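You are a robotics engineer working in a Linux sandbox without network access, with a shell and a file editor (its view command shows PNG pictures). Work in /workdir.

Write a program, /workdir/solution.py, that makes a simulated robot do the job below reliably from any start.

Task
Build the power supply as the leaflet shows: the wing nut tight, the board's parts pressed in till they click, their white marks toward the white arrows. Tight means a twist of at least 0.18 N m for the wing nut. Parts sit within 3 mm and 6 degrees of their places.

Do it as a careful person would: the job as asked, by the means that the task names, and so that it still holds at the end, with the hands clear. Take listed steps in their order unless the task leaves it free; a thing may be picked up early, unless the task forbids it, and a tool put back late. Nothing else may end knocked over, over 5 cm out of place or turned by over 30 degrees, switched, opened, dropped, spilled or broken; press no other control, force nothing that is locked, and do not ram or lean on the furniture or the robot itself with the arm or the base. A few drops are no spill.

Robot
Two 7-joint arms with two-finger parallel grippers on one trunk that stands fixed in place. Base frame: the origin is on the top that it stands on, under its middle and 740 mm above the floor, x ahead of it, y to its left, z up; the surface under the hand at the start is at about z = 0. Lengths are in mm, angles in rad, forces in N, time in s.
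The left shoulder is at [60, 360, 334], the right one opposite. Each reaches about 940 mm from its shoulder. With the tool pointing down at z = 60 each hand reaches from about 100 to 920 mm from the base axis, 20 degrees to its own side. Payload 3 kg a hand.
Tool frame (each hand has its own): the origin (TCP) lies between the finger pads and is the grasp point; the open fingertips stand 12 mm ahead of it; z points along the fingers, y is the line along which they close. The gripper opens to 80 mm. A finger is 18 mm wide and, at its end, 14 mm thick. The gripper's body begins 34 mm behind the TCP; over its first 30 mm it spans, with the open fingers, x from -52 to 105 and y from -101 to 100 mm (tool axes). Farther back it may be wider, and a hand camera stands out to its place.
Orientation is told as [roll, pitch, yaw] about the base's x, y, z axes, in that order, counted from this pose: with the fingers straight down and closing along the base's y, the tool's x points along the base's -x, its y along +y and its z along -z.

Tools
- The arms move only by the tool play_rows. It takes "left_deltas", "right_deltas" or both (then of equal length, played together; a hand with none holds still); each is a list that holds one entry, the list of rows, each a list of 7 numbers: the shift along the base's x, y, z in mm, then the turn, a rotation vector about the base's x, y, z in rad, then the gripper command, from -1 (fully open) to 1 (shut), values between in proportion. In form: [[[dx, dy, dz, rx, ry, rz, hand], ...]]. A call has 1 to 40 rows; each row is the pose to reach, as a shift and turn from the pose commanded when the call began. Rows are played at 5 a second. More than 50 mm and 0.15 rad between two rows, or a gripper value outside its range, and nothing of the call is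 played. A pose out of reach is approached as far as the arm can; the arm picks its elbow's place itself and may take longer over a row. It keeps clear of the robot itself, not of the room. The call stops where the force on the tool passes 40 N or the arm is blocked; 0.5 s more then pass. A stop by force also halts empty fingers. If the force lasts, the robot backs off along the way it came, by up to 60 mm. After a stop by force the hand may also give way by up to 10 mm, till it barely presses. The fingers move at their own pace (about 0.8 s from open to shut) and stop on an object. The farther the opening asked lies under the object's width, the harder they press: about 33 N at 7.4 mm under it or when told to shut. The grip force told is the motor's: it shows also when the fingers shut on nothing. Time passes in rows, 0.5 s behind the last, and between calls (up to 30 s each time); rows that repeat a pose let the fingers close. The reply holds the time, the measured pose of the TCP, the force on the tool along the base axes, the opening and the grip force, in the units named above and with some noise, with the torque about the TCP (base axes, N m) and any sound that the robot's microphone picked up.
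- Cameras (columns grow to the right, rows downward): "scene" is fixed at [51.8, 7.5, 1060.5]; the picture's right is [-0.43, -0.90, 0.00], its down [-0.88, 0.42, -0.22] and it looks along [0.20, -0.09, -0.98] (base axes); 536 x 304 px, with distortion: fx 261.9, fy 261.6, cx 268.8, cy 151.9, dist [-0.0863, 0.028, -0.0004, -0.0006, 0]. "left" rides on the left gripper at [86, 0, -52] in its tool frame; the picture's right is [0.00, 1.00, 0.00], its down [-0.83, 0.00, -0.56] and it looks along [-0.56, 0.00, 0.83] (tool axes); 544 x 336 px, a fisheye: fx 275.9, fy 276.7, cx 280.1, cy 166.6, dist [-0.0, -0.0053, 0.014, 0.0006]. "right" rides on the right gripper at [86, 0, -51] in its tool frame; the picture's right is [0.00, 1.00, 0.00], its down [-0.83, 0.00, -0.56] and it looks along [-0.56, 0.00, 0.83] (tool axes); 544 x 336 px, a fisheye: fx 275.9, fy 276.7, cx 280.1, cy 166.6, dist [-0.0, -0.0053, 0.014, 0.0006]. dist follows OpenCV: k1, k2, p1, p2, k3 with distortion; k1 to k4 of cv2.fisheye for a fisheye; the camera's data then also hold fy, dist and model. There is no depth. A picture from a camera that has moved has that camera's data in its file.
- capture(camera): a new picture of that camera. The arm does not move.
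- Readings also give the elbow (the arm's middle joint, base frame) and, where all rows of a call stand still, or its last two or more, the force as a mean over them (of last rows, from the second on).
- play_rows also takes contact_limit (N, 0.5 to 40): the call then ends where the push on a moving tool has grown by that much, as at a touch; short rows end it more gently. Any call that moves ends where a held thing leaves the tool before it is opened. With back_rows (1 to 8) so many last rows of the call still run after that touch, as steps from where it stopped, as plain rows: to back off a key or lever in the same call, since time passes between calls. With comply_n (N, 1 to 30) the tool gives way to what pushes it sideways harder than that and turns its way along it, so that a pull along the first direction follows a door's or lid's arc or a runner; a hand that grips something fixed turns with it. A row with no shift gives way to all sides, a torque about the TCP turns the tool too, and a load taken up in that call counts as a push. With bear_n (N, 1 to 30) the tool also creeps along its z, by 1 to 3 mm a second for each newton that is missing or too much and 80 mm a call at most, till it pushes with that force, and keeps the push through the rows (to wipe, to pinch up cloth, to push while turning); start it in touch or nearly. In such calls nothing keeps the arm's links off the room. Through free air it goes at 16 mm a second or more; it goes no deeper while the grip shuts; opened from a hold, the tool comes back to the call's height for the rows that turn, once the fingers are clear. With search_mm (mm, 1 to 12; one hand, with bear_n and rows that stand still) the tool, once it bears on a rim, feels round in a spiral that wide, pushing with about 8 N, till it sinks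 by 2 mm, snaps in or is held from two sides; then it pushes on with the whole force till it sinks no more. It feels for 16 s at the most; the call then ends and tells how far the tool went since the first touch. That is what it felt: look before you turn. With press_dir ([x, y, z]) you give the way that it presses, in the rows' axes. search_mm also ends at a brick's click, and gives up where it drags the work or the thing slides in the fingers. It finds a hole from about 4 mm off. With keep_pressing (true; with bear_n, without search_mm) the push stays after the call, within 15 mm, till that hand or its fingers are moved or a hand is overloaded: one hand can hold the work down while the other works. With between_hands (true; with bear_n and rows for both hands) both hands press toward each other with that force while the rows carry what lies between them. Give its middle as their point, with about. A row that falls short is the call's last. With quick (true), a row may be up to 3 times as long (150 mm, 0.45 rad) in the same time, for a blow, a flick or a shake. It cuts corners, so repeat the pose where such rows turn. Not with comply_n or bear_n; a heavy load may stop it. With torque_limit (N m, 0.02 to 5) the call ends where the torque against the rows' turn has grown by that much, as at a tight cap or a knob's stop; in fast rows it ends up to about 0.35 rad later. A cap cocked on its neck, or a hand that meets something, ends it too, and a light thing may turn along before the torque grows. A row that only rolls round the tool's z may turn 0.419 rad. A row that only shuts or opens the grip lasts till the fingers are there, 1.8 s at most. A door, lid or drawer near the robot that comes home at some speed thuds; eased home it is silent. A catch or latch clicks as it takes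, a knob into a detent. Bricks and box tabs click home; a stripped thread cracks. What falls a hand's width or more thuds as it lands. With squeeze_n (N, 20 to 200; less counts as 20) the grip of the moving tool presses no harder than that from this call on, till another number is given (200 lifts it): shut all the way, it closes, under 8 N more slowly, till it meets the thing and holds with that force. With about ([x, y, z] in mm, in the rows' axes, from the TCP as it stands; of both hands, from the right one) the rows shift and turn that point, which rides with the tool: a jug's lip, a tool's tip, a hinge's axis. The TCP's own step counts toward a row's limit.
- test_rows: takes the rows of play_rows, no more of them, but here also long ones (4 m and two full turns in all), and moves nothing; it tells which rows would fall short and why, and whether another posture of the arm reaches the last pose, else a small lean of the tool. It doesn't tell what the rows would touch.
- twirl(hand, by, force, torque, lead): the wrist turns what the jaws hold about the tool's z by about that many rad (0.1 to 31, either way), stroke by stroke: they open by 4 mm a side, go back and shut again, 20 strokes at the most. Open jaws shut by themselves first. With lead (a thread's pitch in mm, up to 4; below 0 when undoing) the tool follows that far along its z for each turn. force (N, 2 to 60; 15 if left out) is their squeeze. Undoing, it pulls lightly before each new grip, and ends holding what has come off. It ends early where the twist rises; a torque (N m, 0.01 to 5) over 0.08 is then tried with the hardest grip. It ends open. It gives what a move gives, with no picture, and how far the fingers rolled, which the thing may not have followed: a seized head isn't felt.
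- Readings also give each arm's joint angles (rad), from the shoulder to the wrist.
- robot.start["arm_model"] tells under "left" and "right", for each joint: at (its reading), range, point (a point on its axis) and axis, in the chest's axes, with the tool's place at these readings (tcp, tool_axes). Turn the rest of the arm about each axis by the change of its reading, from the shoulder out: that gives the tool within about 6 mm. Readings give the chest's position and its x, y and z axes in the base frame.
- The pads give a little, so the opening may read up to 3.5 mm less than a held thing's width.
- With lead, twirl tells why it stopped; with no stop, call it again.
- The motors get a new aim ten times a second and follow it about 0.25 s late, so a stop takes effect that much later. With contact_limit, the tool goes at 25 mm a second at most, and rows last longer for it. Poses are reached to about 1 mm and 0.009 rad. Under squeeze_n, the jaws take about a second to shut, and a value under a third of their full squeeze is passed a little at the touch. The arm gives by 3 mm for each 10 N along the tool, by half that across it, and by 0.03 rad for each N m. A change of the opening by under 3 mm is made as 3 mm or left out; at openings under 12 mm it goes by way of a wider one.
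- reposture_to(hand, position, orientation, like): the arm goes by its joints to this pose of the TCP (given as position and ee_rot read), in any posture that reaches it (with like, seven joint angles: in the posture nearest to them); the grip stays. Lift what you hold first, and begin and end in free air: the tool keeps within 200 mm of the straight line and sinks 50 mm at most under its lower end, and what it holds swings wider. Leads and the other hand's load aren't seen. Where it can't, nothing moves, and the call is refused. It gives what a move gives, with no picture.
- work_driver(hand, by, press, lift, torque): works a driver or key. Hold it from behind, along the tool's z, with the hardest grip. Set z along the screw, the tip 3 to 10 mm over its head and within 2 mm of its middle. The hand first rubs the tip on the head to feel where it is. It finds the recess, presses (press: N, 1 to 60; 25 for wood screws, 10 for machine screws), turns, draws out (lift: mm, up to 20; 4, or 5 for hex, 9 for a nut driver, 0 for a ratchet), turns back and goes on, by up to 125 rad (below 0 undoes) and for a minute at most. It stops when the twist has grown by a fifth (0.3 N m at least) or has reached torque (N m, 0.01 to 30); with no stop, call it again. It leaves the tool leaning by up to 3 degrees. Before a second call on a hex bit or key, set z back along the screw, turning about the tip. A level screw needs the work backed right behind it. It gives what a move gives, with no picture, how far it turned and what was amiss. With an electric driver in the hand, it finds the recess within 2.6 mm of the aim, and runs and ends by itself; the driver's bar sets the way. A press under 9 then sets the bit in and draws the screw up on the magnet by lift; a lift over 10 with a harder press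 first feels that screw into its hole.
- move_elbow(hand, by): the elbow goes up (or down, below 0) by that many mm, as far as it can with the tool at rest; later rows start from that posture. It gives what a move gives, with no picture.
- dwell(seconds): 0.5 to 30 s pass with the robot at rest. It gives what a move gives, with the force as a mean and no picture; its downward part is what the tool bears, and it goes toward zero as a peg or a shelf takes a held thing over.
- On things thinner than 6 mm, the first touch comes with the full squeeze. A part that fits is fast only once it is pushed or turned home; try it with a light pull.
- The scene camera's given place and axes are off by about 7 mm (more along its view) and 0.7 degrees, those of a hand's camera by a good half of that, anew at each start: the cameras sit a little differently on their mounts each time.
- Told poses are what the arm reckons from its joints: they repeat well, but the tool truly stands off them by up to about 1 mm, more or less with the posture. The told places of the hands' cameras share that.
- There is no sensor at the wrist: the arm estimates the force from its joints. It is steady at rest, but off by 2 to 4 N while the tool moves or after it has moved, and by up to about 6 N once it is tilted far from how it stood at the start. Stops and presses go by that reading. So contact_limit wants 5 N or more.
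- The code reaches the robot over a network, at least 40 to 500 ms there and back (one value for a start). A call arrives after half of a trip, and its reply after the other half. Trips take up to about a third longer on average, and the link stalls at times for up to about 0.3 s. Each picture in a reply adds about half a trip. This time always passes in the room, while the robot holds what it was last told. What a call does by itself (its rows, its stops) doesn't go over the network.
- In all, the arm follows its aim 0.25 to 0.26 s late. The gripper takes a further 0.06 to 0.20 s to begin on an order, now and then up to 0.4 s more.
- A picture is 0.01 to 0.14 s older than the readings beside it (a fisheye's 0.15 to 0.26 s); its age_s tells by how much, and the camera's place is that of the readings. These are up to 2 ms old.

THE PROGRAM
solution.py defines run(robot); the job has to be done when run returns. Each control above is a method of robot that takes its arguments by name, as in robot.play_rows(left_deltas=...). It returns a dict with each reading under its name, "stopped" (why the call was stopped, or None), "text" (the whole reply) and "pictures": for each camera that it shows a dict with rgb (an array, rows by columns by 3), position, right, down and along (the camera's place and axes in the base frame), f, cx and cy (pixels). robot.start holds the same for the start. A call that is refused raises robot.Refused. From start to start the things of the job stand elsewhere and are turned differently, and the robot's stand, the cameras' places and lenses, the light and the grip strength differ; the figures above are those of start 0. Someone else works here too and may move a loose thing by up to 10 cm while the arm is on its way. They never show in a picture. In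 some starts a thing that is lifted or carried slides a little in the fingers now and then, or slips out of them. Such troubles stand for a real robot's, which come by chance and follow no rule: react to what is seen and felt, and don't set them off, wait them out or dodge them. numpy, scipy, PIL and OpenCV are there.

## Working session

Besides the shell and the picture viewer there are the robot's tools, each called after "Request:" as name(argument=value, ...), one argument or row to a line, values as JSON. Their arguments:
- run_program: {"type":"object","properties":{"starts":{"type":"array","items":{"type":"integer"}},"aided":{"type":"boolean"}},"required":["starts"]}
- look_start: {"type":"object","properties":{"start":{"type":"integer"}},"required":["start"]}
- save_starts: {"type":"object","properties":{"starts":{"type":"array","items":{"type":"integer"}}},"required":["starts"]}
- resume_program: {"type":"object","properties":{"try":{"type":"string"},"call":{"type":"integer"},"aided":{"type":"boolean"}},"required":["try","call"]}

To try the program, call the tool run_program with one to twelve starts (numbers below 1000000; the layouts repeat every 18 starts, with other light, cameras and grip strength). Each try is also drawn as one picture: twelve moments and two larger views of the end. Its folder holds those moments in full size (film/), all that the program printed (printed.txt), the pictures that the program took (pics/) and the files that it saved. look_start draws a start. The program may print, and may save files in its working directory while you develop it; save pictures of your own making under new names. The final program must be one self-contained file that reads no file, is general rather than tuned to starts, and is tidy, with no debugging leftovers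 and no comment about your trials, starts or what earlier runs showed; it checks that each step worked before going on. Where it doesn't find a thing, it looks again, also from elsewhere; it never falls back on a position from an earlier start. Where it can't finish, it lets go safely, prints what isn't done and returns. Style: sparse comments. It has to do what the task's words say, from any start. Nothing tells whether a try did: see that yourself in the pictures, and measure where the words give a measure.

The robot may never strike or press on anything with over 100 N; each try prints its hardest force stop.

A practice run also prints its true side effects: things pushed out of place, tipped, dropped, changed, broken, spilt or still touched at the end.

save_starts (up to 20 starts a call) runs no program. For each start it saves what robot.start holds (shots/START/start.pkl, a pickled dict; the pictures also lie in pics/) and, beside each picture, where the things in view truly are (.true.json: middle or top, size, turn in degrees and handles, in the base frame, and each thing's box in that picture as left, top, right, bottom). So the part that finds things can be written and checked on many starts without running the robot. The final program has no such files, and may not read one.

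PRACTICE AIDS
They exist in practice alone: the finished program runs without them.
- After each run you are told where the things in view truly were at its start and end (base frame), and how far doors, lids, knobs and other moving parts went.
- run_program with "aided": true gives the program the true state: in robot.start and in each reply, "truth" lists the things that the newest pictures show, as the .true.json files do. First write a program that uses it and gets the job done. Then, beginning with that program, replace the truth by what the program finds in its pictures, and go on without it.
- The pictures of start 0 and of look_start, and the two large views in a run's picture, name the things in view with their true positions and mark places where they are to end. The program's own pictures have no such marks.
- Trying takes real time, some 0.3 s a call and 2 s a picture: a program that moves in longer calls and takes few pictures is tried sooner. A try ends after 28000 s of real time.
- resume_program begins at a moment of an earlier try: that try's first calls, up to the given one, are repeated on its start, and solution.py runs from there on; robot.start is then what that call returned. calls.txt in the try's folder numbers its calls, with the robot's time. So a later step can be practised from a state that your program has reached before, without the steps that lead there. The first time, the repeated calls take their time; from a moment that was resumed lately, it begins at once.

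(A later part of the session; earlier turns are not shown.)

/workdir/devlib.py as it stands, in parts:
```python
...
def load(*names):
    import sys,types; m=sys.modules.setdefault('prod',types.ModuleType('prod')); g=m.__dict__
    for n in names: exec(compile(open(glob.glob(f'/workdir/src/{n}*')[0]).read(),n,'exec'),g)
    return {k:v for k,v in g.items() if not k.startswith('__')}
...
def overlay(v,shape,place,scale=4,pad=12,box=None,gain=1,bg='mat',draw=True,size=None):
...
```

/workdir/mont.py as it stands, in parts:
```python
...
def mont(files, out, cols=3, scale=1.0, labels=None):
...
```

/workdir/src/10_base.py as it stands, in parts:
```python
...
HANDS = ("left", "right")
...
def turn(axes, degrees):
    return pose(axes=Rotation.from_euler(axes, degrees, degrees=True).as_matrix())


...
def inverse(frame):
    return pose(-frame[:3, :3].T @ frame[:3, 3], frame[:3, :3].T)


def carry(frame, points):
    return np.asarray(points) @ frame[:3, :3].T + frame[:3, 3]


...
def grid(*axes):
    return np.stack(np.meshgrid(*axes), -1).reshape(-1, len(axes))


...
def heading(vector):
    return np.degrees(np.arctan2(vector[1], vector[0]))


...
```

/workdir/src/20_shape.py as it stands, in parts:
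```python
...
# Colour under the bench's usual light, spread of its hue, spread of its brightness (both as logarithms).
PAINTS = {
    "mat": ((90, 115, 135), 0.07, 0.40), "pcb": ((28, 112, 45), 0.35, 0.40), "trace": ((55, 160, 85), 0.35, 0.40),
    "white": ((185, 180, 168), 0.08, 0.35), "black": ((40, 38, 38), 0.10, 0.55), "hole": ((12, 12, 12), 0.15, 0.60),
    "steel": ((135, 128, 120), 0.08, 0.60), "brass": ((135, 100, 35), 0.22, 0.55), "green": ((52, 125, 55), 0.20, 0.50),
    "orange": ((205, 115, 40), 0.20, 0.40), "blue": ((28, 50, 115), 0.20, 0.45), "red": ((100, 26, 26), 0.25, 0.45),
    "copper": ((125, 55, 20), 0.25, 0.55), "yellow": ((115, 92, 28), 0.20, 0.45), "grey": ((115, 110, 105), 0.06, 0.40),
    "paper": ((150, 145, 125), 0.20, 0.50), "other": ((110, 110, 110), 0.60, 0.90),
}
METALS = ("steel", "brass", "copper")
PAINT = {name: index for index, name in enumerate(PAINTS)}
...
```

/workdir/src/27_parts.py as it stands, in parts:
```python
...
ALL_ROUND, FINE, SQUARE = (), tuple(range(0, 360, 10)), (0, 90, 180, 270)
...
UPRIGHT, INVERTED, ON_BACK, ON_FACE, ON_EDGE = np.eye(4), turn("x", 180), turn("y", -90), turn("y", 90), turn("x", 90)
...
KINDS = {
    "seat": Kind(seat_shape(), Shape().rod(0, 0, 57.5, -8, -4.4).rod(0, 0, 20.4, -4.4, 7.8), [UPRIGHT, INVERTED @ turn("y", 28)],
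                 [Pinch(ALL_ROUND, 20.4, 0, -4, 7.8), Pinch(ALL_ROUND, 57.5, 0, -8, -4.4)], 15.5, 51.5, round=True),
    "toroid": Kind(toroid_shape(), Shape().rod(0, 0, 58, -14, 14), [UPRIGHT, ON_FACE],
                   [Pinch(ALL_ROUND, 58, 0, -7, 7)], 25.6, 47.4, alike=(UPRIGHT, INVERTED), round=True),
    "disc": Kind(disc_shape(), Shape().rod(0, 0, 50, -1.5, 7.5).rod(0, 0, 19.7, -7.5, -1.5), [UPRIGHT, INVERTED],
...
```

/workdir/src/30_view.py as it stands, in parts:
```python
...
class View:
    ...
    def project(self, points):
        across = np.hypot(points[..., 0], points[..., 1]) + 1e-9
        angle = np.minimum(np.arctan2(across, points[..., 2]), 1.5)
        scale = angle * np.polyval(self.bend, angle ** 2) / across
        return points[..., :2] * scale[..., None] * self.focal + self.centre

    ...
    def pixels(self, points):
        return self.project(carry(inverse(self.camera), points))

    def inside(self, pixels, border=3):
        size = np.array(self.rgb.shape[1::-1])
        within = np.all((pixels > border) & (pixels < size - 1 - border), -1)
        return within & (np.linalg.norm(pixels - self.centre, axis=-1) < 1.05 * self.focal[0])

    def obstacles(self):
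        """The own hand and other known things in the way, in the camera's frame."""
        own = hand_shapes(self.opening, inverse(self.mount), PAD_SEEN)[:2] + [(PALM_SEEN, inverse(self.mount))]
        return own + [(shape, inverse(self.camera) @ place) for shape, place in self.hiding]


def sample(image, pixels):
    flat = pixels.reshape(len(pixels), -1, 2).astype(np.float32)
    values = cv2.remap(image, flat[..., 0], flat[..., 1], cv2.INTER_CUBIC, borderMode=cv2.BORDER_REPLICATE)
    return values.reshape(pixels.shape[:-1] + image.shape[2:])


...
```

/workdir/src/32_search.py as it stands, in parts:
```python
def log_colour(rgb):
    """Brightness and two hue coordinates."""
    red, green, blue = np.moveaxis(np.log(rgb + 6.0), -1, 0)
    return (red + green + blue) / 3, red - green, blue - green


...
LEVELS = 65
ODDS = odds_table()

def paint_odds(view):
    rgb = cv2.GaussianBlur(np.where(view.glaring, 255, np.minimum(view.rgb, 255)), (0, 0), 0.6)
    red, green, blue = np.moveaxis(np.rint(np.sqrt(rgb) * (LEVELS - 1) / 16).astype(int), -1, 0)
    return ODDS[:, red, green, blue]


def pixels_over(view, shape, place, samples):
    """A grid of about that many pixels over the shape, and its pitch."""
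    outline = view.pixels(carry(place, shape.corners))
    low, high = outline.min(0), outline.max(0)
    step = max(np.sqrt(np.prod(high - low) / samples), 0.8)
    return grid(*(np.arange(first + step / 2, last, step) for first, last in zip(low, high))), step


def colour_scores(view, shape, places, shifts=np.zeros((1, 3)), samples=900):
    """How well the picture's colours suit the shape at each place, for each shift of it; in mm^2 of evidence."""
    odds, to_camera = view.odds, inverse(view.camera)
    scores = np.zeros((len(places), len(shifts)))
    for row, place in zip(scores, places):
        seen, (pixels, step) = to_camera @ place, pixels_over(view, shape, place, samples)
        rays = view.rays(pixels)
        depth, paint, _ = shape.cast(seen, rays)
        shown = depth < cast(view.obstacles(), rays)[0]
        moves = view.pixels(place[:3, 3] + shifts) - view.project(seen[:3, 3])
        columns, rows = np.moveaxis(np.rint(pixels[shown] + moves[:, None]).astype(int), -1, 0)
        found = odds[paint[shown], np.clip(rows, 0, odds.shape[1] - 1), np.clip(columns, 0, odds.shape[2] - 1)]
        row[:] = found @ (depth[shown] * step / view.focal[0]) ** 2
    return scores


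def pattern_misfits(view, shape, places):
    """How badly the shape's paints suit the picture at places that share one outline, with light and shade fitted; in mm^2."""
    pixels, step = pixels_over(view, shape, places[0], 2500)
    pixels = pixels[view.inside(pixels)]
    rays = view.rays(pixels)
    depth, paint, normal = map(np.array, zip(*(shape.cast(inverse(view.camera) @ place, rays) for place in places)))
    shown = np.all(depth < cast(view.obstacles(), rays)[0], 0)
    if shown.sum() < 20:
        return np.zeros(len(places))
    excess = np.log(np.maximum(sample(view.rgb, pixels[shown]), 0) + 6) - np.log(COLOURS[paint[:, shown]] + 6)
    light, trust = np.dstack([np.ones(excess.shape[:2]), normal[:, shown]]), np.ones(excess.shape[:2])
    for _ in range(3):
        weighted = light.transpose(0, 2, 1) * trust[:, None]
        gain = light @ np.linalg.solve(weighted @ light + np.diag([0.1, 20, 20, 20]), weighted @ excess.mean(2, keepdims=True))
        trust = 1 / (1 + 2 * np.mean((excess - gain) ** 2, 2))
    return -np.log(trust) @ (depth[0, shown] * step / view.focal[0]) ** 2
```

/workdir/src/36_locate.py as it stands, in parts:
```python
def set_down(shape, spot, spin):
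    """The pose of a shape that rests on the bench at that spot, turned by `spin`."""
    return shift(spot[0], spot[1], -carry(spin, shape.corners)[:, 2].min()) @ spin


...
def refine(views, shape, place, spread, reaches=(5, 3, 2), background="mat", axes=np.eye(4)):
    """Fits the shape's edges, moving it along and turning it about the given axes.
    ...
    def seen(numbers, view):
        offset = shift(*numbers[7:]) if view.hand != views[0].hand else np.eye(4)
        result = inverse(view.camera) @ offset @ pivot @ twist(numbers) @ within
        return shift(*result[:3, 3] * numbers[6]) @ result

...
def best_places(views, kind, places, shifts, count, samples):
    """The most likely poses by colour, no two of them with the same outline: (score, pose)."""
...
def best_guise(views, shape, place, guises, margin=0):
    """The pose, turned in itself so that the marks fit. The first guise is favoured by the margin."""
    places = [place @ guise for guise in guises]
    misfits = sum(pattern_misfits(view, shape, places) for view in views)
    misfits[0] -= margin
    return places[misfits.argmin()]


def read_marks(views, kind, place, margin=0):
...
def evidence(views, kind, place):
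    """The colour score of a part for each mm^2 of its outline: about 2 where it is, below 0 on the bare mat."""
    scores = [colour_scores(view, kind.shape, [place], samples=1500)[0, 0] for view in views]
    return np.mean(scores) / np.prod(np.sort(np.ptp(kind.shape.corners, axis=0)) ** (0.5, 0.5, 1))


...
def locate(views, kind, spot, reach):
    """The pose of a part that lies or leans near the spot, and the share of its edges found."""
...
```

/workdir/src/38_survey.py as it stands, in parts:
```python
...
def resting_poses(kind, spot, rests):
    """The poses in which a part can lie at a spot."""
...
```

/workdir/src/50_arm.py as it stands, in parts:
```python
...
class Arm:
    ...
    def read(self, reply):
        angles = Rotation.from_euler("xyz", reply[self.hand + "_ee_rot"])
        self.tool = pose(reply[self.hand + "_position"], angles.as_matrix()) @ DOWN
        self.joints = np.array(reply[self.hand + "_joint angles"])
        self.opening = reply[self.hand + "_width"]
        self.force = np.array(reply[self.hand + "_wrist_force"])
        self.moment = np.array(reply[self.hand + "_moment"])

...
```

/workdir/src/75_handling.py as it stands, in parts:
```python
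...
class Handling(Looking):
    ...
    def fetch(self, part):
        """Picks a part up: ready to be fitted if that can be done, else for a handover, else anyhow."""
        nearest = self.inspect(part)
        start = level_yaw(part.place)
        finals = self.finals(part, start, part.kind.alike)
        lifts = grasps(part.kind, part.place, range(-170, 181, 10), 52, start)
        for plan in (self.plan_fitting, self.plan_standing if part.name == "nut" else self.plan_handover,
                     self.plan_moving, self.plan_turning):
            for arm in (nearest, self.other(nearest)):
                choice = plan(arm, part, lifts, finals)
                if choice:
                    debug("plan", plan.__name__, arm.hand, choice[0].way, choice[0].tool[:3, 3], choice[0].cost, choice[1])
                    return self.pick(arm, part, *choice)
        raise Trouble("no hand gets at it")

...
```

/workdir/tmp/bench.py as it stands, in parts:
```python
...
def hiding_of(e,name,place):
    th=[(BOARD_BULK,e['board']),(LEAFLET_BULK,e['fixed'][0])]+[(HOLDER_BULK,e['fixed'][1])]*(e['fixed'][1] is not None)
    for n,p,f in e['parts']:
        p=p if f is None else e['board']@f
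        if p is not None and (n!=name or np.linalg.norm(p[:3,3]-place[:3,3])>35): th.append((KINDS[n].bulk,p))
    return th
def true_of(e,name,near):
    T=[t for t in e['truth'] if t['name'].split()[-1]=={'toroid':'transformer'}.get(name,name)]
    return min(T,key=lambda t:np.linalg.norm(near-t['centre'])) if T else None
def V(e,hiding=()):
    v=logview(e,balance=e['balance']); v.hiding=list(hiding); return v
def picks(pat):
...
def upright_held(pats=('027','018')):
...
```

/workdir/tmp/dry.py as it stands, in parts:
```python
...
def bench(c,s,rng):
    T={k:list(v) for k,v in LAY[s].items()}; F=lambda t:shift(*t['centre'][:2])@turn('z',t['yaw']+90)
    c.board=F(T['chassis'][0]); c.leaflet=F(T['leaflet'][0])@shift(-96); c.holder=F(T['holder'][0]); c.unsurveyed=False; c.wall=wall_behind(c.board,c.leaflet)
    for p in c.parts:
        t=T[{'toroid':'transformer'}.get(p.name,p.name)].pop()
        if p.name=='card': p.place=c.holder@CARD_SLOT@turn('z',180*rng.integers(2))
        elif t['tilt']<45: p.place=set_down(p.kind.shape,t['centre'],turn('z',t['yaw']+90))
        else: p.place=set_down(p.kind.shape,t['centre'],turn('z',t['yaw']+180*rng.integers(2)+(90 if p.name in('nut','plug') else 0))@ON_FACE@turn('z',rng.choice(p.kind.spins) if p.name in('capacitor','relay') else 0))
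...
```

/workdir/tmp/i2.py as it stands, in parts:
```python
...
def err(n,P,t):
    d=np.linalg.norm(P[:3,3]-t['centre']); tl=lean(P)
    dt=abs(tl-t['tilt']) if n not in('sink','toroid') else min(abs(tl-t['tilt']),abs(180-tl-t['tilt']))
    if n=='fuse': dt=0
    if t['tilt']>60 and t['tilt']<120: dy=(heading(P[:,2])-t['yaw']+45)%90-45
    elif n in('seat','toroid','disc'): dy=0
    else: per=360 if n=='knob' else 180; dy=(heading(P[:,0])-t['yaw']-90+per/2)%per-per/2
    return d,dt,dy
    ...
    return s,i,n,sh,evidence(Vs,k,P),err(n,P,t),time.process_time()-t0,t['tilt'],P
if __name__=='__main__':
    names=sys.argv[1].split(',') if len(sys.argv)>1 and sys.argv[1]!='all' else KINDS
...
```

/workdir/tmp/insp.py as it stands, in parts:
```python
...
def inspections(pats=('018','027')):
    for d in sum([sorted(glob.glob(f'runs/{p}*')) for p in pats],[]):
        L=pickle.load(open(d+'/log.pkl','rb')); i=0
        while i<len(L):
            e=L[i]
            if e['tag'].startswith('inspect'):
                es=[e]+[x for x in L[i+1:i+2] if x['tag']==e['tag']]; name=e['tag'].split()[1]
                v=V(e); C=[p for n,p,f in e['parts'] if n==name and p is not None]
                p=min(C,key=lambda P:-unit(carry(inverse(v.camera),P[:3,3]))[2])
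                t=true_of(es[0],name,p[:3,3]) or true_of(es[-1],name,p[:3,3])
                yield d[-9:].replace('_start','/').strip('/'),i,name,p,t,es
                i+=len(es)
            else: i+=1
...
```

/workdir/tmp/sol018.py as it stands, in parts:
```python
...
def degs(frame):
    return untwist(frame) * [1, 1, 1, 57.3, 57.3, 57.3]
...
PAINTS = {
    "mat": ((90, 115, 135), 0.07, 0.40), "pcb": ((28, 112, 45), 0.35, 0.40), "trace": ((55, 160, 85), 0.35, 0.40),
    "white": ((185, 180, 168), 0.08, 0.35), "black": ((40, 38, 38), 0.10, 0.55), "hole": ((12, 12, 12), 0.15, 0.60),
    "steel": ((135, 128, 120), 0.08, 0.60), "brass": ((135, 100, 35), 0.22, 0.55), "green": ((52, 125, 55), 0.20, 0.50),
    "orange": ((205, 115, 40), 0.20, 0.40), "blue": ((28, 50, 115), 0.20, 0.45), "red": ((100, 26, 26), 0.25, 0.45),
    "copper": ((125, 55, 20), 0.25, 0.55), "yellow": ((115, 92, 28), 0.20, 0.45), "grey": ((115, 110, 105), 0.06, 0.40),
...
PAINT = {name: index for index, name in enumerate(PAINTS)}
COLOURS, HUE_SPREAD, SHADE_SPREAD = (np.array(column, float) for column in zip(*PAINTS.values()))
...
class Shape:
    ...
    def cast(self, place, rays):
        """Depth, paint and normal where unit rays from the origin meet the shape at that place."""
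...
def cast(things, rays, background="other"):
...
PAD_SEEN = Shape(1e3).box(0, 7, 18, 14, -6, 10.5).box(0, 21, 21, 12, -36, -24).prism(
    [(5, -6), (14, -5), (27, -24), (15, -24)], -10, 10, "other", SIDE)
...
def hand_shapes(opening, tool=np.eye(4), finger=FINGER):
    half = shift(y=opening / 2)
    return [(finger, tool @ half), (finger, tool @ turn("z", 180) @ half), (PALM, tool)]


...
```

```bash
cd /workdir && python - <<'E'
p='src/32_search.py'; s=open(p).read()
old=s[s.index("def pixels_over"):s.index("def pattern_misfits")]
new='''def pixels_over(view, shape, place, samples):
    """A grid of about that many pixels over the shape and a little beyond, and its pitch."""
    outline = view.pixels(carry(place, shape.corners))
    margin = 0.08 * np.ptp(outline, axis=0).min()
    low, high = outline.min(0) - margin, outline.max(0) + margin
    step = max(np.sqrt(np.prod(high - low) / samples), 0.8)
    return grid(*(np.arange(first + step / 2, last, step) for first, last in zip(low, high))), step


def colour_scores(view, shape, places, shifts=np.zeros((1, 3)), samples=900):
    """How well the picture's colours suit the shape at each place, for each shift of it; in mm^2 of evidence.

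    Its main paint counts only as far as it stands out from what lies around it, such as a shadow."""
    odds, to_camera = view.odds, inverse(view.camera)
    scores = np.zeros((len(places), len(shifts)))
    for row, place in zip(scores, places):
        seen, (pixels, step) = to_camera @ place, pixels_over(view, shape, place, samples)
        rays = view.rays(pixels)
        depth, paint, _ = shape.cast(seen, rays)
        hidden = cast(view.obstacles(), rays)[0]
        shown, around = depth < hidden, np.isinf(depth) & np.isinf(hidden)
        if shown.any():
            areas = (depth[shown] * step / view.focal[0]) ** 2
            totals = np.bincount(paint[shown], areas)
            moves = view.pixels(place[:3, 3] + shifts) - view.project(seen[:3, 3])
            columns, rows = np.moveaxis(np.rint(pixels + moves[:, None]).astype(int), -1, 0)
            found = odds[np.where(shown, paint, totals.argmax()),
                         np.clip(rows, 0, odds.shape[1] - 1), np.clip(columns, 0, odds.shape[2] - 1)]
            row[:] = found[:, shown] @ areas - totals.max() * np.maximum(found[:, around], 0).sum(1) / (around.sum() + 1)
    return scores


'''
open(p,'w').write(s.replace(old,new))
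E
export OMP_NUM_THREADS=1; time python tmp/i2.py sink
```

```text
sink 20 share [0.35 0.58 0.66] ev [-0.07  0.95] t 7.5 bad 8
     18/3 142 0.59 [12.2 17.1  0.5] 90
     18/3 152 0.58 [ 9.9 30.1 -3.1] 90
     18/5 209 0.59 [ 15.2  53.2 -42.3] 90
     18/5 219 0.41 [ 29.3  25.2 -10.4] 90
     27/2 154 0.35 [18.  27.9 -0.5] 90
     27/3 126 0.56 [14.3 13.1  8. ] 90
     27/3 136 0.47 [32.7 15.2  6.7] 90
     27/5 161 0.51 [ 2.3  0.1 10.3] 90
real	1m22.007s
user	2m31.825s
sys	0m0.604s
```

```bash
cd /workdir && cat > tmp/i4.py <<'E'
exec(open('tmp/i2.py').read().split("def one")[0])
k=KINDS['sink']; ims=[]
for s,i,n,p,t,es in J:
    if n!='sink' or (s,i) not in (('18/3',142),('27/2',154),('27/3',136),('18/5',219)): continue
    Vs=[V(e,hiding_of(e,n,p)) for e in es]
    P=set_down(k.shape,t['centre'],turn('z',t['yaw']+90)@ON_FACE); steps=np.linspace(-9,9,14)
    for sc,Q in best_places(Vs,k,resting_poses(k,p[:3,3],k.rests[:1]),grid(steps,steps,[0]),2,250): print(s,round(sc),(Q-P)[:3,3],heading(Q[:,2])-heading(P[:,2]))
    print('true',np.mean([colour_scores(v,k.shape,[P]) for v in Vs]))
    for v in Vs:
        S=inverse(v.camera)@P
        ims.append(overlay(v,k.shape,S,pad=25,size=200,gain=1.8,draw=False))
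        rgb=v.rgb; o=v.odds[PAINT['black']]; v.rgb=np.dstack([o,o,o])*42+128
        ims.append(overlay(v,k.shape,S,pad=25,size=200,draw=False)); v.rgb=rgb
        u=v.pixels(P[:3,3]).astype(int); print('   ',np.median(rgb[u[1]-12:u[1]+12,u[0]-12:u[0]+12].reshape(-1,3),0),[rgb[u[1]+a-2:u[1]+a+3,u[0]+b-2:u[0]+b+3].mean((0,1)).round() for a,b in((0,45),(0,-45),(45,0),(-45,0))])
mont(ims,'tmp/a.png',4)
E
OMP_NUM_THREADS=1 python tmp/i4.py
```

```text
18/3 433 [-3.75 -9.73  0.  ] -336.0
18/3 386 [-3.75 -9.73  0.  ] -246.00000000000003
true -293.82181937131475
    [5.96 5.64 4.18] [array([28., 33., 35.], dtype=float32), array([35., 43., 50.], dtype=float32), array([24., 27., 28.], dtype=float32), array([38., 49., 56.], dtype=float32)]
    [4.97 4.1  4.18] [array([26., 31., 34.], dtype=float32), array([30., 36., 37.], dtype=float32), array([21., 23., 22.], dtype=float32), array([25., 31., 35.], dtype=float32)]
18/5 400 [-7.61 -5.46  0.  ] 44.999999999999986
18/5 389 [-7.61 -5.46  0.  ] 104.99999999999997
true -310.8382575676764
    [4.56 4.03 2.15] [array([26., 32., 36.], dtype=float32), array([32., 40., 45.], dtype=float32), array([65., 83., 99.], dtype=float32), array([34., 43., 51.], dtype=float32)]
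    [7.29 6.05 5.38] [array([27., 32., 36.], dtype=float32), array([28., 33., 37.], dtype=float32), array([34., 39., 42.], dtype=float32), array([29., 36., 41.], dtype=float32)]
27/2 364 [  6.37 -11.72   0.  ] 328.0
27/2 318 [  6.37 -11.72  -0.  ] 58.000000000000014
true -890.1502468785055
    [5.69 4.48 3.87] [array([47., 57., 64.], dtype=float32), array([31., 37., 41.], dtype=float32), array([50., 62., 68.], dtype=float32), array([31., 37., 42.], dtype=float32)]
    [3.32 2.24 1.29] [array([16., 20., 22.], dtype=float32), array([26., 30., 32.], dtype=float32), array([15., 16., 12.], dtype=float32), array([27., 32., 36.], dtype=float32)]
27/3 414 [9.78 5.65 0.  ] -171.0
27/3 397 [9.78 5.65 0.  ] -81.00000000000001
true -344.19387493992883
    [6.03 6.23 5.29] [array([25., 30., 32.], dtype=float32), array([40., 52., 60.], dtype=float32), array([24., 28., 29.], dtype=float32), array([37., 47., 54.], dtype=float32)]
    [4.02 4.15 3.17] [array([24., 30., 32.], dtype=float32), array([32., 37., 38.], dtype=float32), array([14., 17., 18.], dtype=float32), array([27., 33., 38.], dtype=float32)]
```

View /workdir/tmp/a.png

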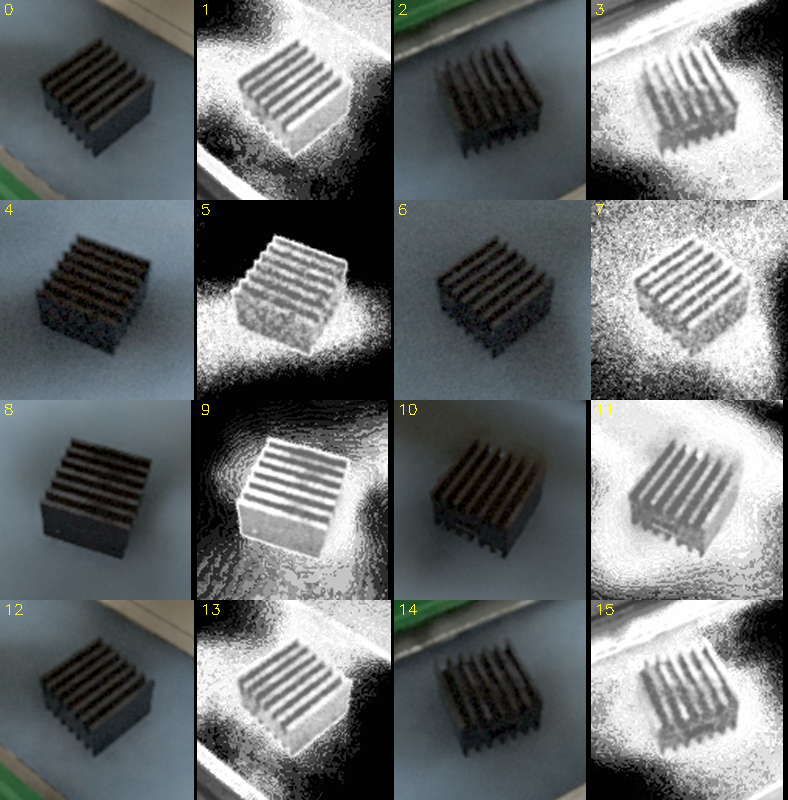

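```bash
cd /workdir && python - <<'E'
p='src/32_search.py'; s=open(p).read()
old=s[s.index("def paint_odds"):s.index("def pixels_over")]
new='''def lighting(rgb):
    """How bright the light is at each pixel, judged by the mat around it; 1 is usual."""
    small = cv2.resize(rgb, None, fx=0.25, fy=0.25, interpolation=cv2.INTER_AREA)
    mat = COLOURS[PAINT["mat"]]
    light = small.sum(2) / mat.sum()
    hues = np.dstack(log_colour(small)[1:]) - np.dstack(log_colour(light[..., None] * mat)[1:])
    weight = np.exp(-0.5 * np.sum((hues / 0.08) ** 2, 2)) * np.minimum(light / 0.3, 1) ** 2
    near, far = (cv2.GaussianBlur(np.dstack([weight * light, weight]), (0, 0), blur) for blur in (8, 30))
    total = near + 0.2 * far + 0.003
    return cv2.resize(total[..., 0] / total[..., 1], rgb.shape[1::-1])


def paint_odds(view):
    rgb = cv2.GaussianBlur(view.rgb, (0, 0), 0.6) / lighting(view.rgb)[..., None]
    rgb = np.where(view.glaring, 255, np.minimum(rgb, 255))
    red, green, blue = np.moveaxis(np.rint(np.sqrt(rgb) * (LEVELS - 1) / 16).astype(int), -1, 0)
    return ODDS[:, red, green, blue]


'''
open(p,'w').write(s.replace(old,new))
E
cat > tmp/i5.py <<'E'
exec(open('tmp/bench.py').read())
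S=pickle.load(open('tmp/picks.pkl','rb')); D={}; cnt={}
for s,i,n,p,t,seq,ins in S:
    cnt[s,n]=cnt.get((s,n),0)+1
    if cnt[s,n]>2: continue
    Vs=[V(e,hiding_of(e,n,p)) for e in ins+seq[:2] if e['hand']==seq[0]['hand']]; k=KINDS[n]
    P,sh=refine(Vs,k.shape,p,(2,2,1,.05,.05,.1),(6,4,2))
    if sh<.6: continue
    for v in Vs:
        px,step=pixels_over(v,k.shape,P,900); px=px[v.inside(px)]
        if len(px)<50: continue
        C=inverse(v.camera)@P
        ps=[cast([(k.shape,C)]+v.obstacles(),v.rays(px+o),'mat') for o in((1,1),(-1,1),(1,-1),(-1,-1))]
        ok=np.all([(q[1]==ps[0][1])&(q[3]<=0) for q in ps],0)
        raw=sample(cv2.GaussianBlur(v.rgb,(0,0),.6),px[ok]) if ok.any() else None
        if raw is None: continue
        li=sample(lighting(v.rgb).astype(np.float32),px[ok])
        for pa in set(ps[0][1][ok]):
            m=ps[0][1][ok]==pa; D.setdefault((list(PAINTS)[pa],n if pa else ''),[]).append(np.c_[np.maximum(raw[m],0),li[m]])
pickle.dump(D,open('tmp/cols.pkl','wb'))
for key in sorted(D):
    X=np.vstack(D[key])
    if len(X)<300: continue
    N=X[:,:3]/X[:,3:]; sd=lambda a:round((np.percentile(a,84)-np.percentile(a,16))/2,2)
    print(key,len(X),np.median(N,0).round(),'shade sd raw/norm',sd(log_colour(X[:,:3])[0]),sd(log_colour(N)[0]),'hue',sd(log_colour(N)[1]),sd(log_colour(N)[2]),'5/95',np.percentile(N.mean(1),[5,95]).round(), PAINTS[key[0]])
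print(np.percentile(np.vstack(D['mat',''])[:,3],[1,10,50,90,99]))
E
OMP_NUM_THREADS=1 python tmp/i5.py
```

```text
('black', 'capacitor') 794 [19. 16. 13.] shade sd raw/norm 0.37 0.41 hue 0.15 0.26 5/95 [ 5. 43.] ((40, 38, 38), 0.1, 0.55)
('black', 'card') 682 [16. 13. 12.] shade sd raw/norm 0.82 0.82 hue 0.13 0.09 5/95 [ 4. 95.] ((40, 38, 38), 0.1, 0.55)
('black', 'knob') 15945 [30. 28. 24.] shade sd raw/norm 0.46 0.44 hue 0.09 0.12 5/95 [10. 94.] ((40, 38, 38), 0.1, 0.55)
('black', 'plug') 827 [27. 35. 20.] shade sd raw/norm 0.62 0.6 hue 0.2 0.28 5/95 [11. 91.] ((40, 38, 38), 0.1, 0.55)
('black', 'seat') 16380 [33. 31. 27.] shade sd raw/norm 0.64 0.59 hue 0.07 0.09 5/95 [ 6. 89.] ((40, 38, 38), 0.1, 0.55)
('black', 'sink') 7242 [23. 23. 23.] shade sd raw/norm 0.8 0.83 hue 0.08 0.09 5/95 [ 3. 78.] ((40, 38, 38), 0.1, 0.55)
('blue', 'capacitor') 14572 [ 34.  54. 109.] shade sd raw/norm 0.71 0.54 hue 0.22 0.21 5/95 [ 14. 157.] ((28, 50, 115), 0.2, 0.45)
('blue', 'card') 717 [30. 45. 80.] shade sd raw/norm 0.68 0.68 hue 0.27 0.25 5/95 [  8. 116.] ((28, 50, 115), 0.2, 0.45)
('brass', 'nut') 16516 [145.  97.  28.] shade sd raw/norm 0.73 0.72 hue 0.17 0.36 5/95 [ 23. 303.] ((135, 100, 35), 0.22, 0.55)
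('brass', 'relay') 1400 [119.  78.  25.] shade sd raw/norm 0.9 0.91 hue 0.36 0.31 5/95 [ 21. 271.] ((135, 100, 35), 0.22, 0.55)
('copper', 'toroid') 14666 [149.  53.  13.] shade sd raw/norm 0.5 0.44 hue 0.16 0.27 5/95 [ 40. 201.] ((125, 55, 20), 0.25, 0.55)
('green', 'plug') 12772 [ 39. 105.  42.] shade sd raw/norm 0.65 0.64 hue 0.18 0.2 5/95 [ 16. 142.] ((52, 125, 55), 0.2, 0.5)
('grey', 'disc') 21380 [159. 157. 148.] shade sd raw/norm 0.44 0.36 hue 0.05 0.07 5/95 [ 63. 222.] ((115, 110, 105), 0.06, 0.4)
('mat', '') 121226 [67. 84. 95.] shade sd raw/norm 0.55 0.36 hue 0.05 0.07 5/95 [ 27. 119.] ((90, 115, 135), 0.07, 0.4)
('orange', 'relay') 11653 [190.  90.  20.] shade sd raw/norm 0.7 0.64 hue 0.23 0.48 5/95 [ 23. 188.] ((205, 115, 40), 0.2, 0.4)
('other', 'nut') 740 [48. 34.  7.] shade sd raw/norm 0.87 0.87 hue 0.27 0.51 5/95 [  4. 104.] ((110, 110, 110), 0.6, 0.9)
('other', 'toroid') 3029 [20.  6.  2.] shade sd raw/norm 0.38 0.45 hue 0.46 0.27 5/95 [ 3. 50.] ((110, 110, 110), 0.6, 0.9)
('red', 'card') 7074 [49. 10.  8.] shade sd raw/norm 0.33 0.4 hue 0.34 0.12 5/95 [12. 67.] ((100, 26, 26), 0.25, 0.45)
('steel', 'fuse') 9551 [141. 134. 113.] shade sd raw/norm 0.48 0.54 hue 0.12 0.14 5/95 [ 50. 274.] ((135, 128, 120), 0.08, 0.6)
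('white', 'capacitor') 802 [100. 100. 100.] shade sd raw/norm 0.48 0.48 hue 0.1 0.25 5/95 [ 49. 195.] ((185, 180, 168), 0.08, 0.35)
('white', 'fuse') 7281 [240. 236. 209.] shade sd raw/norm 0.4 0.23 hue 0.05 0.08 5/95 [112. 293.] ((185, 180, 168), 0.08, 0.35)
('white', 'knob') 649 [223. 221. 207.] shade sd raw/norm 0.65 0.61 hue 0.06 0.09 5/95 [ 28. 301.] ((185, 180, 168), 0.08, 0.35)
('yellow', 'toroid') 1782 [126.  97.  20.] shade sd raw/norm 0.38 0.27 hue 0.06 0.38 5/95 [ 44. 112.] ((115, 92, 28), 0.2, 0.45)
[0.33 0.41 0.59 0.88 1.11]
```

```bash
cd /workdir && python - <<'E'
p='src/20_shape.py'; s=open(p).read()
old=s[s.index("PAINTS = {"):s.index("METALS")]
new='''PAINTS = {
    "mat": ((90, 115, 135), 0.07, 0.45), "pcb": ((28, 112, 45), 0.35, 0.45), "trace": ((55, 160, 85), 0.35, 0.45),
    "white": ((205, 200, 185), 0.08, 0.45), "black": ((22, 21, 20), 0.10, 0.65), "hole": ((8, 8, 8), 0.15, 0.60),
    "steel": ((140, 133, 120), 0.09, 0.60), "brass": ((125, 88, 28), 0.24, 0.65), "green": ((42, 110, 45), 0.20, 0.60),
    "orange": ((190, 95, 25), 0.26, 0.60), "blue": ((28, 48, 105), 0.20, 0.50), "red": ((70, 16, 14), 0.25, 0.55),
    "copper": ((130, 50, 15), 0.25, 0.55), "yellow": ((120, 94, 24), 0.22, 0.45), "grey": ((140, 137, 130), 0.06, 0.40),
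    "other": ((110, 110, 110), 0.60, 0.90),
}
'''
open(p,'w').write(s.replace(old,new))
E
grep -n '"paper"' src/*.py; export OMP_NUM_THREADS=1; time python tmp/i2.py
```

```text
seat 12 share [0.74 0.88 0.93] ev [1.97 3.25] t 0.8 bad 1
     27/8 46 0.76 [3.7 0.5 0. ] 180
toroid 12 share [0.67 0.79 0.81] ev [1.97 2.23] t 2.2 bad 2
     18/8 18 0.67 [5.3 0.8 0. ] 0
     27/8 111 0.78 [3.9 1.2 0. ] 0
disc 16 share [0.67 0.82 0.85] ev [1.74 3.32] t 0.9 bad 0
nut 44 share [0.7  0.75 0.79] ev [0.75 1.27] t 3.9 bad 0
capacitor 23 share [0.57 0.68 0.73] ev [1.11 1.65] t 5.3 bad 2
     27/8 647 0.68 [ 5.5  0.  -0.1] 90
     27/8 689 0.71 [ 4.7  0.5 -0.6] 90
sink 20 share [0.61 0.75 0.8 ] ev [2.3  2.97] t 3.0 bad 0
fuse 13 share [0.73 0.77 0.81] ev [0.6  1.81] t 1.9 bad 0
relay 8 share [0.75 0.81 0.83] ev [1.46 2.38] t 1.3 bad 0
knob 14 share [0.78 0.91 0.92] ev [1.88 2.5 ] t 0.8 bad 0
plug 8 share [0.68 0.78 0.82] ev [2.63 2.9 ] t 2.2 bad 0
real	3m59.151s
user	7m50.755s
sys	0m1.732s
```

```bash
cd /workdir && cat > tmp/ci.py <<'E'
exec(open('tmp/i2.py').read().split("def one")[0])
def seqs(pats=('027',)):
    for d in sum([sorted(glob.glob(f'runs/{p}*')) for p in pats],[]):
        L=pickle.load(open(d+'/log.pkl','rb')); i=0; s=d.split('_start')[1]
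        while i<len(L):
            e=L[i]; hi=HANDS.index(e['hand']); kind=e['tag'].split()[0]
            if kind in('pick','handover') and not e['load'][hi]:
                name=e['tag'].split()[1]; es=[e]
                while len(es)<3 and i+len(es)<len(L) and L[i+len(es)]['tag']==e['tag'] and L[i+len(es)]['hand']==e['hand'] and not L[i+len(es)]['load'][hi]: es.append(L[i+len(es)])
                if kind=='pick':
                    p=min([p for n,p,f in e['parts'] if n==name and p is not None],key=lambda p:np.linalg.norm(p[:3,3]-e['tool'][:3,3])); pre=[x for x in L[i-2:i] if x['tag'].startswith('insp')]
                else: p=e['tools'][1-hi][0]@e['load'][1-hi][1]; pre=[L[i-1]]
                yield s,i,kind,name,p,true_of(es[-1],name,p[:3,3]),es,pre
                i+=len(es)
            else: i+=1
def one(x):
    s,i,kind,n,p,t,es,pre=x; k=KINDS[n]; hi=HANDS.index(es[0]['hand'])
    if kind=='pick':
        if n!='card' and pre:
            p=locate([V(e,hiding_of(e,n,p)) for e in pre],k,p[:3,3],9)[0]
        hid=hiding_of(es[0],n,p); known=[]; sp=(1.5,1.5,.4,.01,.01,.03)
    else: hid=hand_shapes(es[0]['tools'][1-hi][1],es[0]['tools'][1-hi][0],PAD_SEEN); known=[V(pre[0])]; sp=(2,2,2,.025,.025,.025)
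    Vs=[]; out=[]
    for e in es:
        Vs.insert(0,V(e,hid)); P,sh=refine(Vs+known,k.shape,p,sp,(7,4,2),'mat' if kind=='pick' else 'other'); out.append((sh,evidence(Vs[:1],k,P)))
    Q=read_marks(Vs+known,k,P,40)
    return s,i,kind,n,np.array(out),err(n,p,t),err(n,P,t),degs(inverse(P)@Q)[3:],P[:3,3]-t['centre'],Q,t
if __name__=='__main__':
    X=[];cnt={}
    for x in seqs():
        cnt[x[0],x[2],x[3]]=cnt.get((x[0],x[2],x[3]),0)+1
        if cnt[x[0],x[2],x[3]]<=3 and x[5] is not None and x[2] in sys.argv[1] and x[0]!='8': X.append(x)
    with mp.Pool(2) as pool: R=pool.map(one,X,1)
    pickle.dump(R,open('tmp/ci.pkl','wb'))
    for n in KINDS:
        r=[x for x in R if x[3]==n]
        if not r: continue
        print(n,len(r),'min share',min(x[4][:,0].min() for x in r).round(2),'min ev',min(x[4][:,1].min() for x in r).round(2),'err before/after',np.mean([x[5][0] for x in r]).round(2),np.mean([x[6][0] for x in r]).round(2))
        for x in r:
            if x[6][0]>2 or x[6][1]>4 or abs(x[6][2])>4 or x[4][:,0].min()<.5 or x[4][:,1].min()<0 or np.abs(x[7]).max()>8: print('   ',x[0],x[1],x[4].ravel(),np.round(x[5],1),np.round(x[6],1),x[7].round())
E
export OMP_NUM_THREADS=1; time python tmp/ci.py pick; time python tmp/ci.py handover
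```

```text
seat 5 min share 0.73 min ev 0.25 err before/after 0.73 1.47
    3 19 [0.78 1.49 0.73 0.94 0.74 0.25] [0.8 0.4 0. ] [2.2 0.5 0. ] [0. 0. 0.]
toroid 5 min share 0.71 min ev 1.14 err before/after 1.34 1.01
disc 8 min share 0.48 min ev -1.44 err before/after 10.72 10.54
    11 41 [ 0.91  1.74  0.48 -1.44] [78.1  0.4  0. ] [78.3  0.5  0. ] [0. 0. 0.]
nut 12 min share 0.58 min ev 0.57 err before/after 0.74 0.83
capacitor 13 min share 0.58 min ev -0.02 err before/after 1.19 1.14
    0 332 [0.74 1.53 0.77 1.86 0.76 1.5 ] [ 2.7  0.3 -0.6] [ 2.1  0.5 -0.3] [-0.  0. -5.]
    3 78 [0.67 1.61 0.68 1.63 0.67 1.77] [1.  0.4 0.1] [0.5 1.2 0.3] [ 0.  0. -8.]
    3 105 [ 0.66  0.52  0.68 -0.02  0.62  0.46] [ 1.   2.  -1.7] [1.3 1.8 1. ] [ 0. -0. -8.]
card 6 min share 0.66 min ev 0.29 err before/after 3.31 3.23
    0 398 [0.86 0.67 0.87 0.64 0.82 0.58] [ 3.4  1.6 -0.4] [3.1 0.7 1. ] [0. 0. 0.]
    11 138 [0.77 0.29 0.79 0.41 0.79 0.36] [ 2.4  0.5 -0.3] [ 2.4  0.6 -0.6] [0. 0. 0.]
    2 144 [0.66 0.34] [ 5.   1.6 -0.7] [ 4.7  1.7 -1.4] [0. 0. 0.]
    2 147 [0.88 3.33 0.92 4.25 0.95 4.93] [4.6 1.  0.1] [3.1 0.8 0.1] [0. 0. 0.]
    3 119 [0.86 3.01 0.9  4.27 0.91 4.94] [1.8 0.8 0.1] [3.  0.7 0.1] [0. 0. 0.]
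    5 138 [0.74 0.72 0.8  0.73 0.78 0.51] [ 2.7  1.5 -0. ] [3.  0.5 0.1] [0. 0. 0.]
sink 13 min share 0.28 min ev 0.42 err before/after 3.64 3.42
    3 150 [0.51 0.53] [ 9.2  0.  -1.2] [8.5 0.2 0.6] [0. 0. 0.]
    3 153 [0.5  0.95] [11.3  0.1 -3. ] [ 7.9  0.4 -2.8] [0. 0. 0.]
    3 156 [0.28 0.77 0.3  0.42] [17.9 49.7 33.3] [18.8 49.7 34.4] [0. 0. 0.]
fuse 8 min share 0.39 min ev -2.49 err before/after 9.64 10.01
    11 201 [0.88 1.65 0.85 1.26 0.83 0.76] [0.6 0.  0.2] [0.8 0.  8.5] [0. 0. 0.]
    2 237 [ 0.39 -2.49] [72.4  0.   2.3] [73.6  0.   1.2] [0. 0. 0.]
    2 250 [0.79 1.57 0.82 1.04 0.82 0.71] [0.3 0.  4.4] [ 1.2  0.  23.3] [0. 0. 0.]
relay 6 min share 0.75 min ev 0.68 err before/after 0.76 0.85
    2 262 [0.82 2.36 0.77 2.03 0.78 1.42] [ 0.3  0.4 -0.4] [ 0.9  0.6 -0.4] [ -0.  -0. -90.]
knob 9 min share 0.74 min ev 1.17 err before/after 0.7 0.91
    0 446 [0.89 2.53 0.92 2.7  0.92 2.43] [ 1.4  0.2 -0.1] [ 2.3  0.5 -0. ] [0. 0. 0.]
plug 5 min share 0.64 min ev 1.93 err before/after 0.72 0.94
capacitor 11 min share 0.49 min ev 0.0 err before/after 1.58 1.24
    0 345 [0.78 1.26 0.78 1.39 0.78 1.51] [ 0.8  0.3 13.9] [ 0.8  1.3 13.6] [ 0.  0. -0.]
    0 367 [0.8  1.6  0.79 1.84 0.75 1.92] [ 2.1  0.9 21.3] [ 1.5  0.8 23.6] [-0. -0.  1.]
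    0 389 [0.65 0.45 0.67 0.53 0.66 0.41] [  1.2   0.9 -77.6] [  1.5   0.4 -78.5] [-0.  0. 75.]
    11 113 [0.68 0.27 0.63 0.25 0.6  0.3 ] [ 1.4  1.1 56.3] [ 1.3  0.1 62.3] [  0.  -0. 119.]
    11 129 [0.79 0.94 0.78 1.1  0.78 1.26] [  1.2   1.9 -28.8] [  1.1   1.6 -29.3] [-0. -0. -1.]
    2 121 [0.77 1.25 0.77 1.27 0.74 1.42] [ 5.2  1.2 31.3] [ 0.9  0.3 28.7] [-0.  0.  0.]
    2 135 [0.67 1.2  0.67 1.28 0.68 1.33] [  0.7   0.1 -33.1] [  1.8   1.9 -33.2] [ 0.  0. 81.]
    3 110 [0.61 0.61 0.56 0.62 0.56 0.69] [0.3 1.3 0.9] [0.5 0.6 2.5] [ 0.  0. 28.]
    5 66 [0.56 0.52 0.49 0.7  0.49 0.71] [ 1.2  2.5 20. ] [ 1.5  0.7 19.3] [ -0.  -0. 139.]
    5 105 [0.59 0.28 0.59 0.   0.59 0.  ] [  1.    0.  -81.4] [  1.4   1.3 -82.1] [-0. -0. 74.]
    5 111 [0.59 0.33 0.59 0.   0.59 0.  ] [  2.3   1.7 -82.9] [  1.3   1.6 -82.3] [-0. -0. 75.]
sink 6 min share 0.67 min ev 0.81 err before/after 1.24 0.66
    0 412 [0.93 1.57 0.92 1.28 0.91 0.81] [  1.2   0.  -21.7] [  0.3   0.1 -22.2] [0. 0. 0.]
    11 178 [0.88 1.08 0.9  1.63 0.9  1.86] [  0.6   0.4 -16.1] [  0.7   0.3 -16. ] [0. 0. 0.]
    2 164 [0.87 1.85 0.89 1.52 0.89 1.31] [  0.9   2.8 -14.2] [  0.8   0.3 -15.5] [0. 0. 0.]
    2 200 [0.67 2.16 0.71 2.48 0.69 2.14] [ 1.6  0.4 30.3] [ 1.1  0.8 29.2] [0. 0. 0.]
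    2 221 [0.86 2.58 0.83 2.6  0.85 2.53] [  2.5   2.6 -29. ] [  0.9   0.1 -28.2] [0. 0. 0.]
relay 5 min share 0.75 min ev 0.2 err before/after 1.53 0.99
    0 435 [0.89 1.27 0.82 0.36 0.82 0.2 ] [ 1.   0.6 25.4] [ 1.1  0.5 25.4] [0. 0. 0.]
    11 215 [0.82 1.36 0.77 0.64 0.77 0.34] [ 0.7  0.4 24.3] [ 0.7  0.4 24.2] [0. 0. 0.]
    2 267 [0.76 1.78 0.8  1.62 0.79 1.37] [  4.3   0.8 -26.7] [  0.7   0.9 -23.9] [0. 0. 0.]
    3 245 [0.79 1.87 0.79 1.67 0.8  1.39] [  0.5   0.2 -24.8] [  1.    1.4 -24.1] [0. 0. 0.]
    5 275 [0.77 1.88 0.76 1.77 0.75 1.41] [  1.1   0.5 -34.3] [  1.4   0.2 -34.9] [0. 0. 0.]
knob 6 min share 0.63 min ev 1.12 err before/after 1.68 1.36
    0 459 [0.72 1.73 0.73 1.85 0.73 1.75] [ 1.4  1.8 -1.1] [ 1.8  0.6 -2. ] [166. -71.   0.]
    0 464 [0.76 1.76 0.72 1.23 0.72 1.23] [ 3.2  0.4 -0.4] [ 1.   0.5 -0.7] [ -0.   0. 107.]
    0 469 [0.81 2.28 0.79 2.24 0.79 2.05] [0.3 0.  4. ] [0.7 3.8 0.9] [-173.   49.    0.]
    2 283 [0.76 1.94 0.74 1.7  0.74 1.47] [  1.9   8.6 -38.5] [  1.3  11.7 -43. ] [179.  23.  -0.]
    2 288 [0.75 1.28 0.74 1.35 0.72 1.46] [ 1.9  1.3 -0. ] [ 1.7  1.3 -0.8] [-0.  0. 35.]
    2 295 [0.65 2.   0.63 1.52 0.64 1.12] [  1.4   0.5 -10.9] [ 1.7  4.3 -7.3] [-178.  -24.    0.]
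plug 4 min share 0.72 min ev 0.88 err before/after 1.92 1.11
    11 268 [0.82 1.37 0.79 1.14 0.78 1.38] [ 0.6  0.8 33. ] [ 1.1  0.  31.5] [0. 0. 0.]
    2 354 [0.82 1.64 0.79 1.4  0.78 1.55] [ 5.3  0.6 35.1] [ 0.2  0.4 32.9] [0. 0. 0.]
    3 278 [0.87 2.18 0.84 2.33 0.82 2.5 ] [ 1.   0.8 33.5] [ 1.1  1.4 32.3] [0. 0. 0.]
    5 304 [0.78 0.88 0.73 1.17 0.72 1.47] [ 0.7  0.7 29.7] [ 2.   0.  28.7] [0. 0. 0.]
real	1m38.754s
user	3m8.876s
sys	0m2.685s

real	0m8.355s
user	0m12.827s
sys	0m1.157s
```

```bash
cd /workdir && cat > tmp/sp.py <<'E'
exec(open('tmp/bench.py').read())
import multiprocessing as mp
def spin_of(views,k,P):
    angles=np.arange(-12,12.1,2); m=sum(pattern_misfits(v,k.shape,[P@turn('z',a) for a in angles]) for v in views)
    return P@turn('z',angles[m.argmin()])
def one(x):
    s,i,e,n,P,t=x; v=V(e); k=KINDS[n]; out=[]
    for a in (-20,7,20):
        Q=P@turn('z',a); E=lambda Q:round((heading(Q[:,0])-t['yaw']-90+180)%360-180,1)
        Q,sh=refine([v],k.shape,Q,(.3,.2,1.5,.01,.03,.003),(6,3,2),'other',v.tool)
        Q=best_guise([v],k.shape,Q,[turn('z',b) for b in FINE]); e1=E(Q)
        Q,sh=refine([v],k.shape,Q,(.3,.2,1,.01,.02,.1),(4,3,2),'other',v.tool); e2=E(Q)
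        e3=E(spin_of([v],k,Q))
        out.append((e1,e2,e3))
    return s,i,n,round(heading((inverse(v.tool)@P)[:,0])),round(sh,2),np.array(out).T,Q
if __name__=='__main__':
    X=[];cnt={}
    for x in upright_held():
        key=(x[0],x[3],round(x[5]['yaw'],-1),x[2]['hand']); cnt[key]=cnt.get(key,0)+1
        if cnt[key]<2: X.append(x)
    with mp.Pool(2) as pool: R=pool.map(one,X,1)
    for r in sorted(R,key=lambda r:(r[2],abs(r[3]))): print(*r[:5],*r[5])
    pickle.dump((X,R),open('tmp/sp.pkl','wb'))
E
OMP_NUM_THREADS=1 python tmp/sp.py
```

```text
27/8 705 capacitor -10 0.73 [10.  7. 10.] [12.1  6.8 13. ] [8.1 4.8 9. ]
7/11 117 capacitor 29 0.68 [-0. -3. 10.] [-3.7 -4.   6.7] [-3.7 -4.   0.7]
27/5 70 capacitor 60 0.66 [10.   6.9 10. ] [11.1  4.6  5.5] [11.1  8.6  9.5]
18/5 144 capacitor 60 0.69 [10.  7. 10.] [ 9.9  5.7 -0.2] [ 9.9 13.7  7.8]
18/3 130 capacitor 62 0.69 [10. 17. 10.] [ 1.8 10.4  1.9] [ 9.8 14.4  9.9]
27/2 139 capacitor -63 0.62 [-20. -23. -20.] [-20.  -22.1 -19.5] [-18.  -18.1 -31.5]
27/0 349 capacitor -95 0.83 [ 0.  -3.1 -0. ] [-3.7 -0.8 -4. ] [ 0.3  1.2 -4. ]
18/5 171 capacitor 99 0.75 [10.  7. 10.] [4.  3.9 4. ] [6.  5.9 6. ]
27/3 89 capacitor 119 0.77 [ 0. -3.  0.] [0.8 0.9 1. ] [-1.2  0.9 -1. ]
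27/3 90 capacitor 119 0.73 [ 0. -3. -0.] [2.7 2.8 2.8] [0.7 0.8 0.8]
27/0 393 capacitor -153 0.83 [ 0. -3. -0.] [-2.7 -2.5 -2.7] [-2.7 -2.5 -2.7]
27/5 133 capacitor -168 0.82 [ 0. -3.  0.] [-0.3 -0.5 -0.4] [ 1.7 -0.5  1.6]
27/2 125 capacitor -180 0.81 [-0. -3. -0.] [-0.3 -0.7 -0.8] [-0.3 -0.7 -0.8]
27/3 267 knob 0 0.83 [-0. -3. -0.] [0.4 0.5 0.4] [0.4 0.5 0.4]
18/3 290 knob 0 0.83 [-0.  7.  0.] [0.3 1.1 0.1] [2.3 1.1 2.1]
7/11 233 knob -1 0.87 [0.  7.1 0. ] [-0.2  6.7 -0.3] [3.8 2.7 3.7]
18/3 289 knob 1 0.79 [ 0. -3.  0.] [1.  1.1 1. ] [1.  1.1 1. ]
7/11 245 knob 17 0.85 [ 0.1 -3.   0. ] [ 0.4 -2.5  0.3] [-1.6 -0.5 -1.7]
27/3 268 knob -20 0.83 [ 0. -3.  0.] [0.3 0.5 0.3] [0.3 0.5 0.3]
7/11 239 knob 29 0.83 [10.1  7.1 10.1] [9.4 6.5 9.4] [9.4 6.5 7.4]
27/2 334 knob -52 0.86 [0. 7. 0.] [-2.8 -1.5 -2.6] [1.2 2.5 1.4]
18/5 307 knob 68 0.88 [ 0.1 -3.1  0.1] [-0.3 -0.9 -0.3] [-0.3 -0.9 -0.3]
27/5 287 knob 87 0.78 [ 0.1 -3.   0.1] [-0.6 -1.  -0.6] [-0.6  1.  -0.6]
7/11 251 knob -99 0.84 [ 0. -3. -0.] [-0.7 -0.9 -0.7] [-2.7 -0.9 -2.7]
7/11 252 knob -99 0.78 [ 0.1 -3.  -0. ] [-1.3 -1.4 -1.3] [-3.3 -1.4 -3.3]
27/5 293 knob 111 0.83 [ 0.   6.9 -0. ] [2.9 3.8 3. ] [2.9 3.8 3. ]
27/5 294 knob 111 0.8 [10.1  7.  10.1] [1.3 3.7 3.3] [1.3 5.7 5.3]
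27/8 793 knob 123 0.69 [130.  27. 130.] [130.3  25.5 130.2] [124.3  31.5 124.2]
18/5 324 knob 130 0.68 [140. 107. 130.] [141.5 104.3 132.8] [131.5 114.3 132.8]
27/2 279 knob 133 0.89 [ 0.1 -3.1  0. ] [-1.4 -1.6 -1.2] [-3.4 -3.6 -3.2]
7/11 227 knob 137 0.81 [-0.1  6.9 -0. ] [0.  4.1 0. ] [0.  2.1 0. ]
```

```bash
cd /workdir && cat > tmp/sp2.py <<'E'
exec(open('tmp/bench.py').read())
X,R=pickle.load(open('tmp/sp.pkl','rb')); ims=[];labs=[]
for x,r in zip(X,R):
    if f'{x[0]}:{x[1]}' in sys.argv[1].split(','):
        s,i,e,n,P,t=x; v=V(e); Q=r[6]; Q=Q@turn('z',t['yaw']+90-heading(Q[:,0]))
        ims.append(overlay(v,KINDS[n].shape,inverse(v.camera)@Q,pad=8,size=340,gain=1.5,bg='other')); labs.append(f'{s} {i} {r[3]}')
mont(ims,'tmp/a.png',4,labels=labs)
E
python tmp/sp2.py 27/5:70,27/2:139,27/8:705,18/3:130,7/11:239,27/8:793,18/5:324,18/5:171
```

```text
(no output)
```

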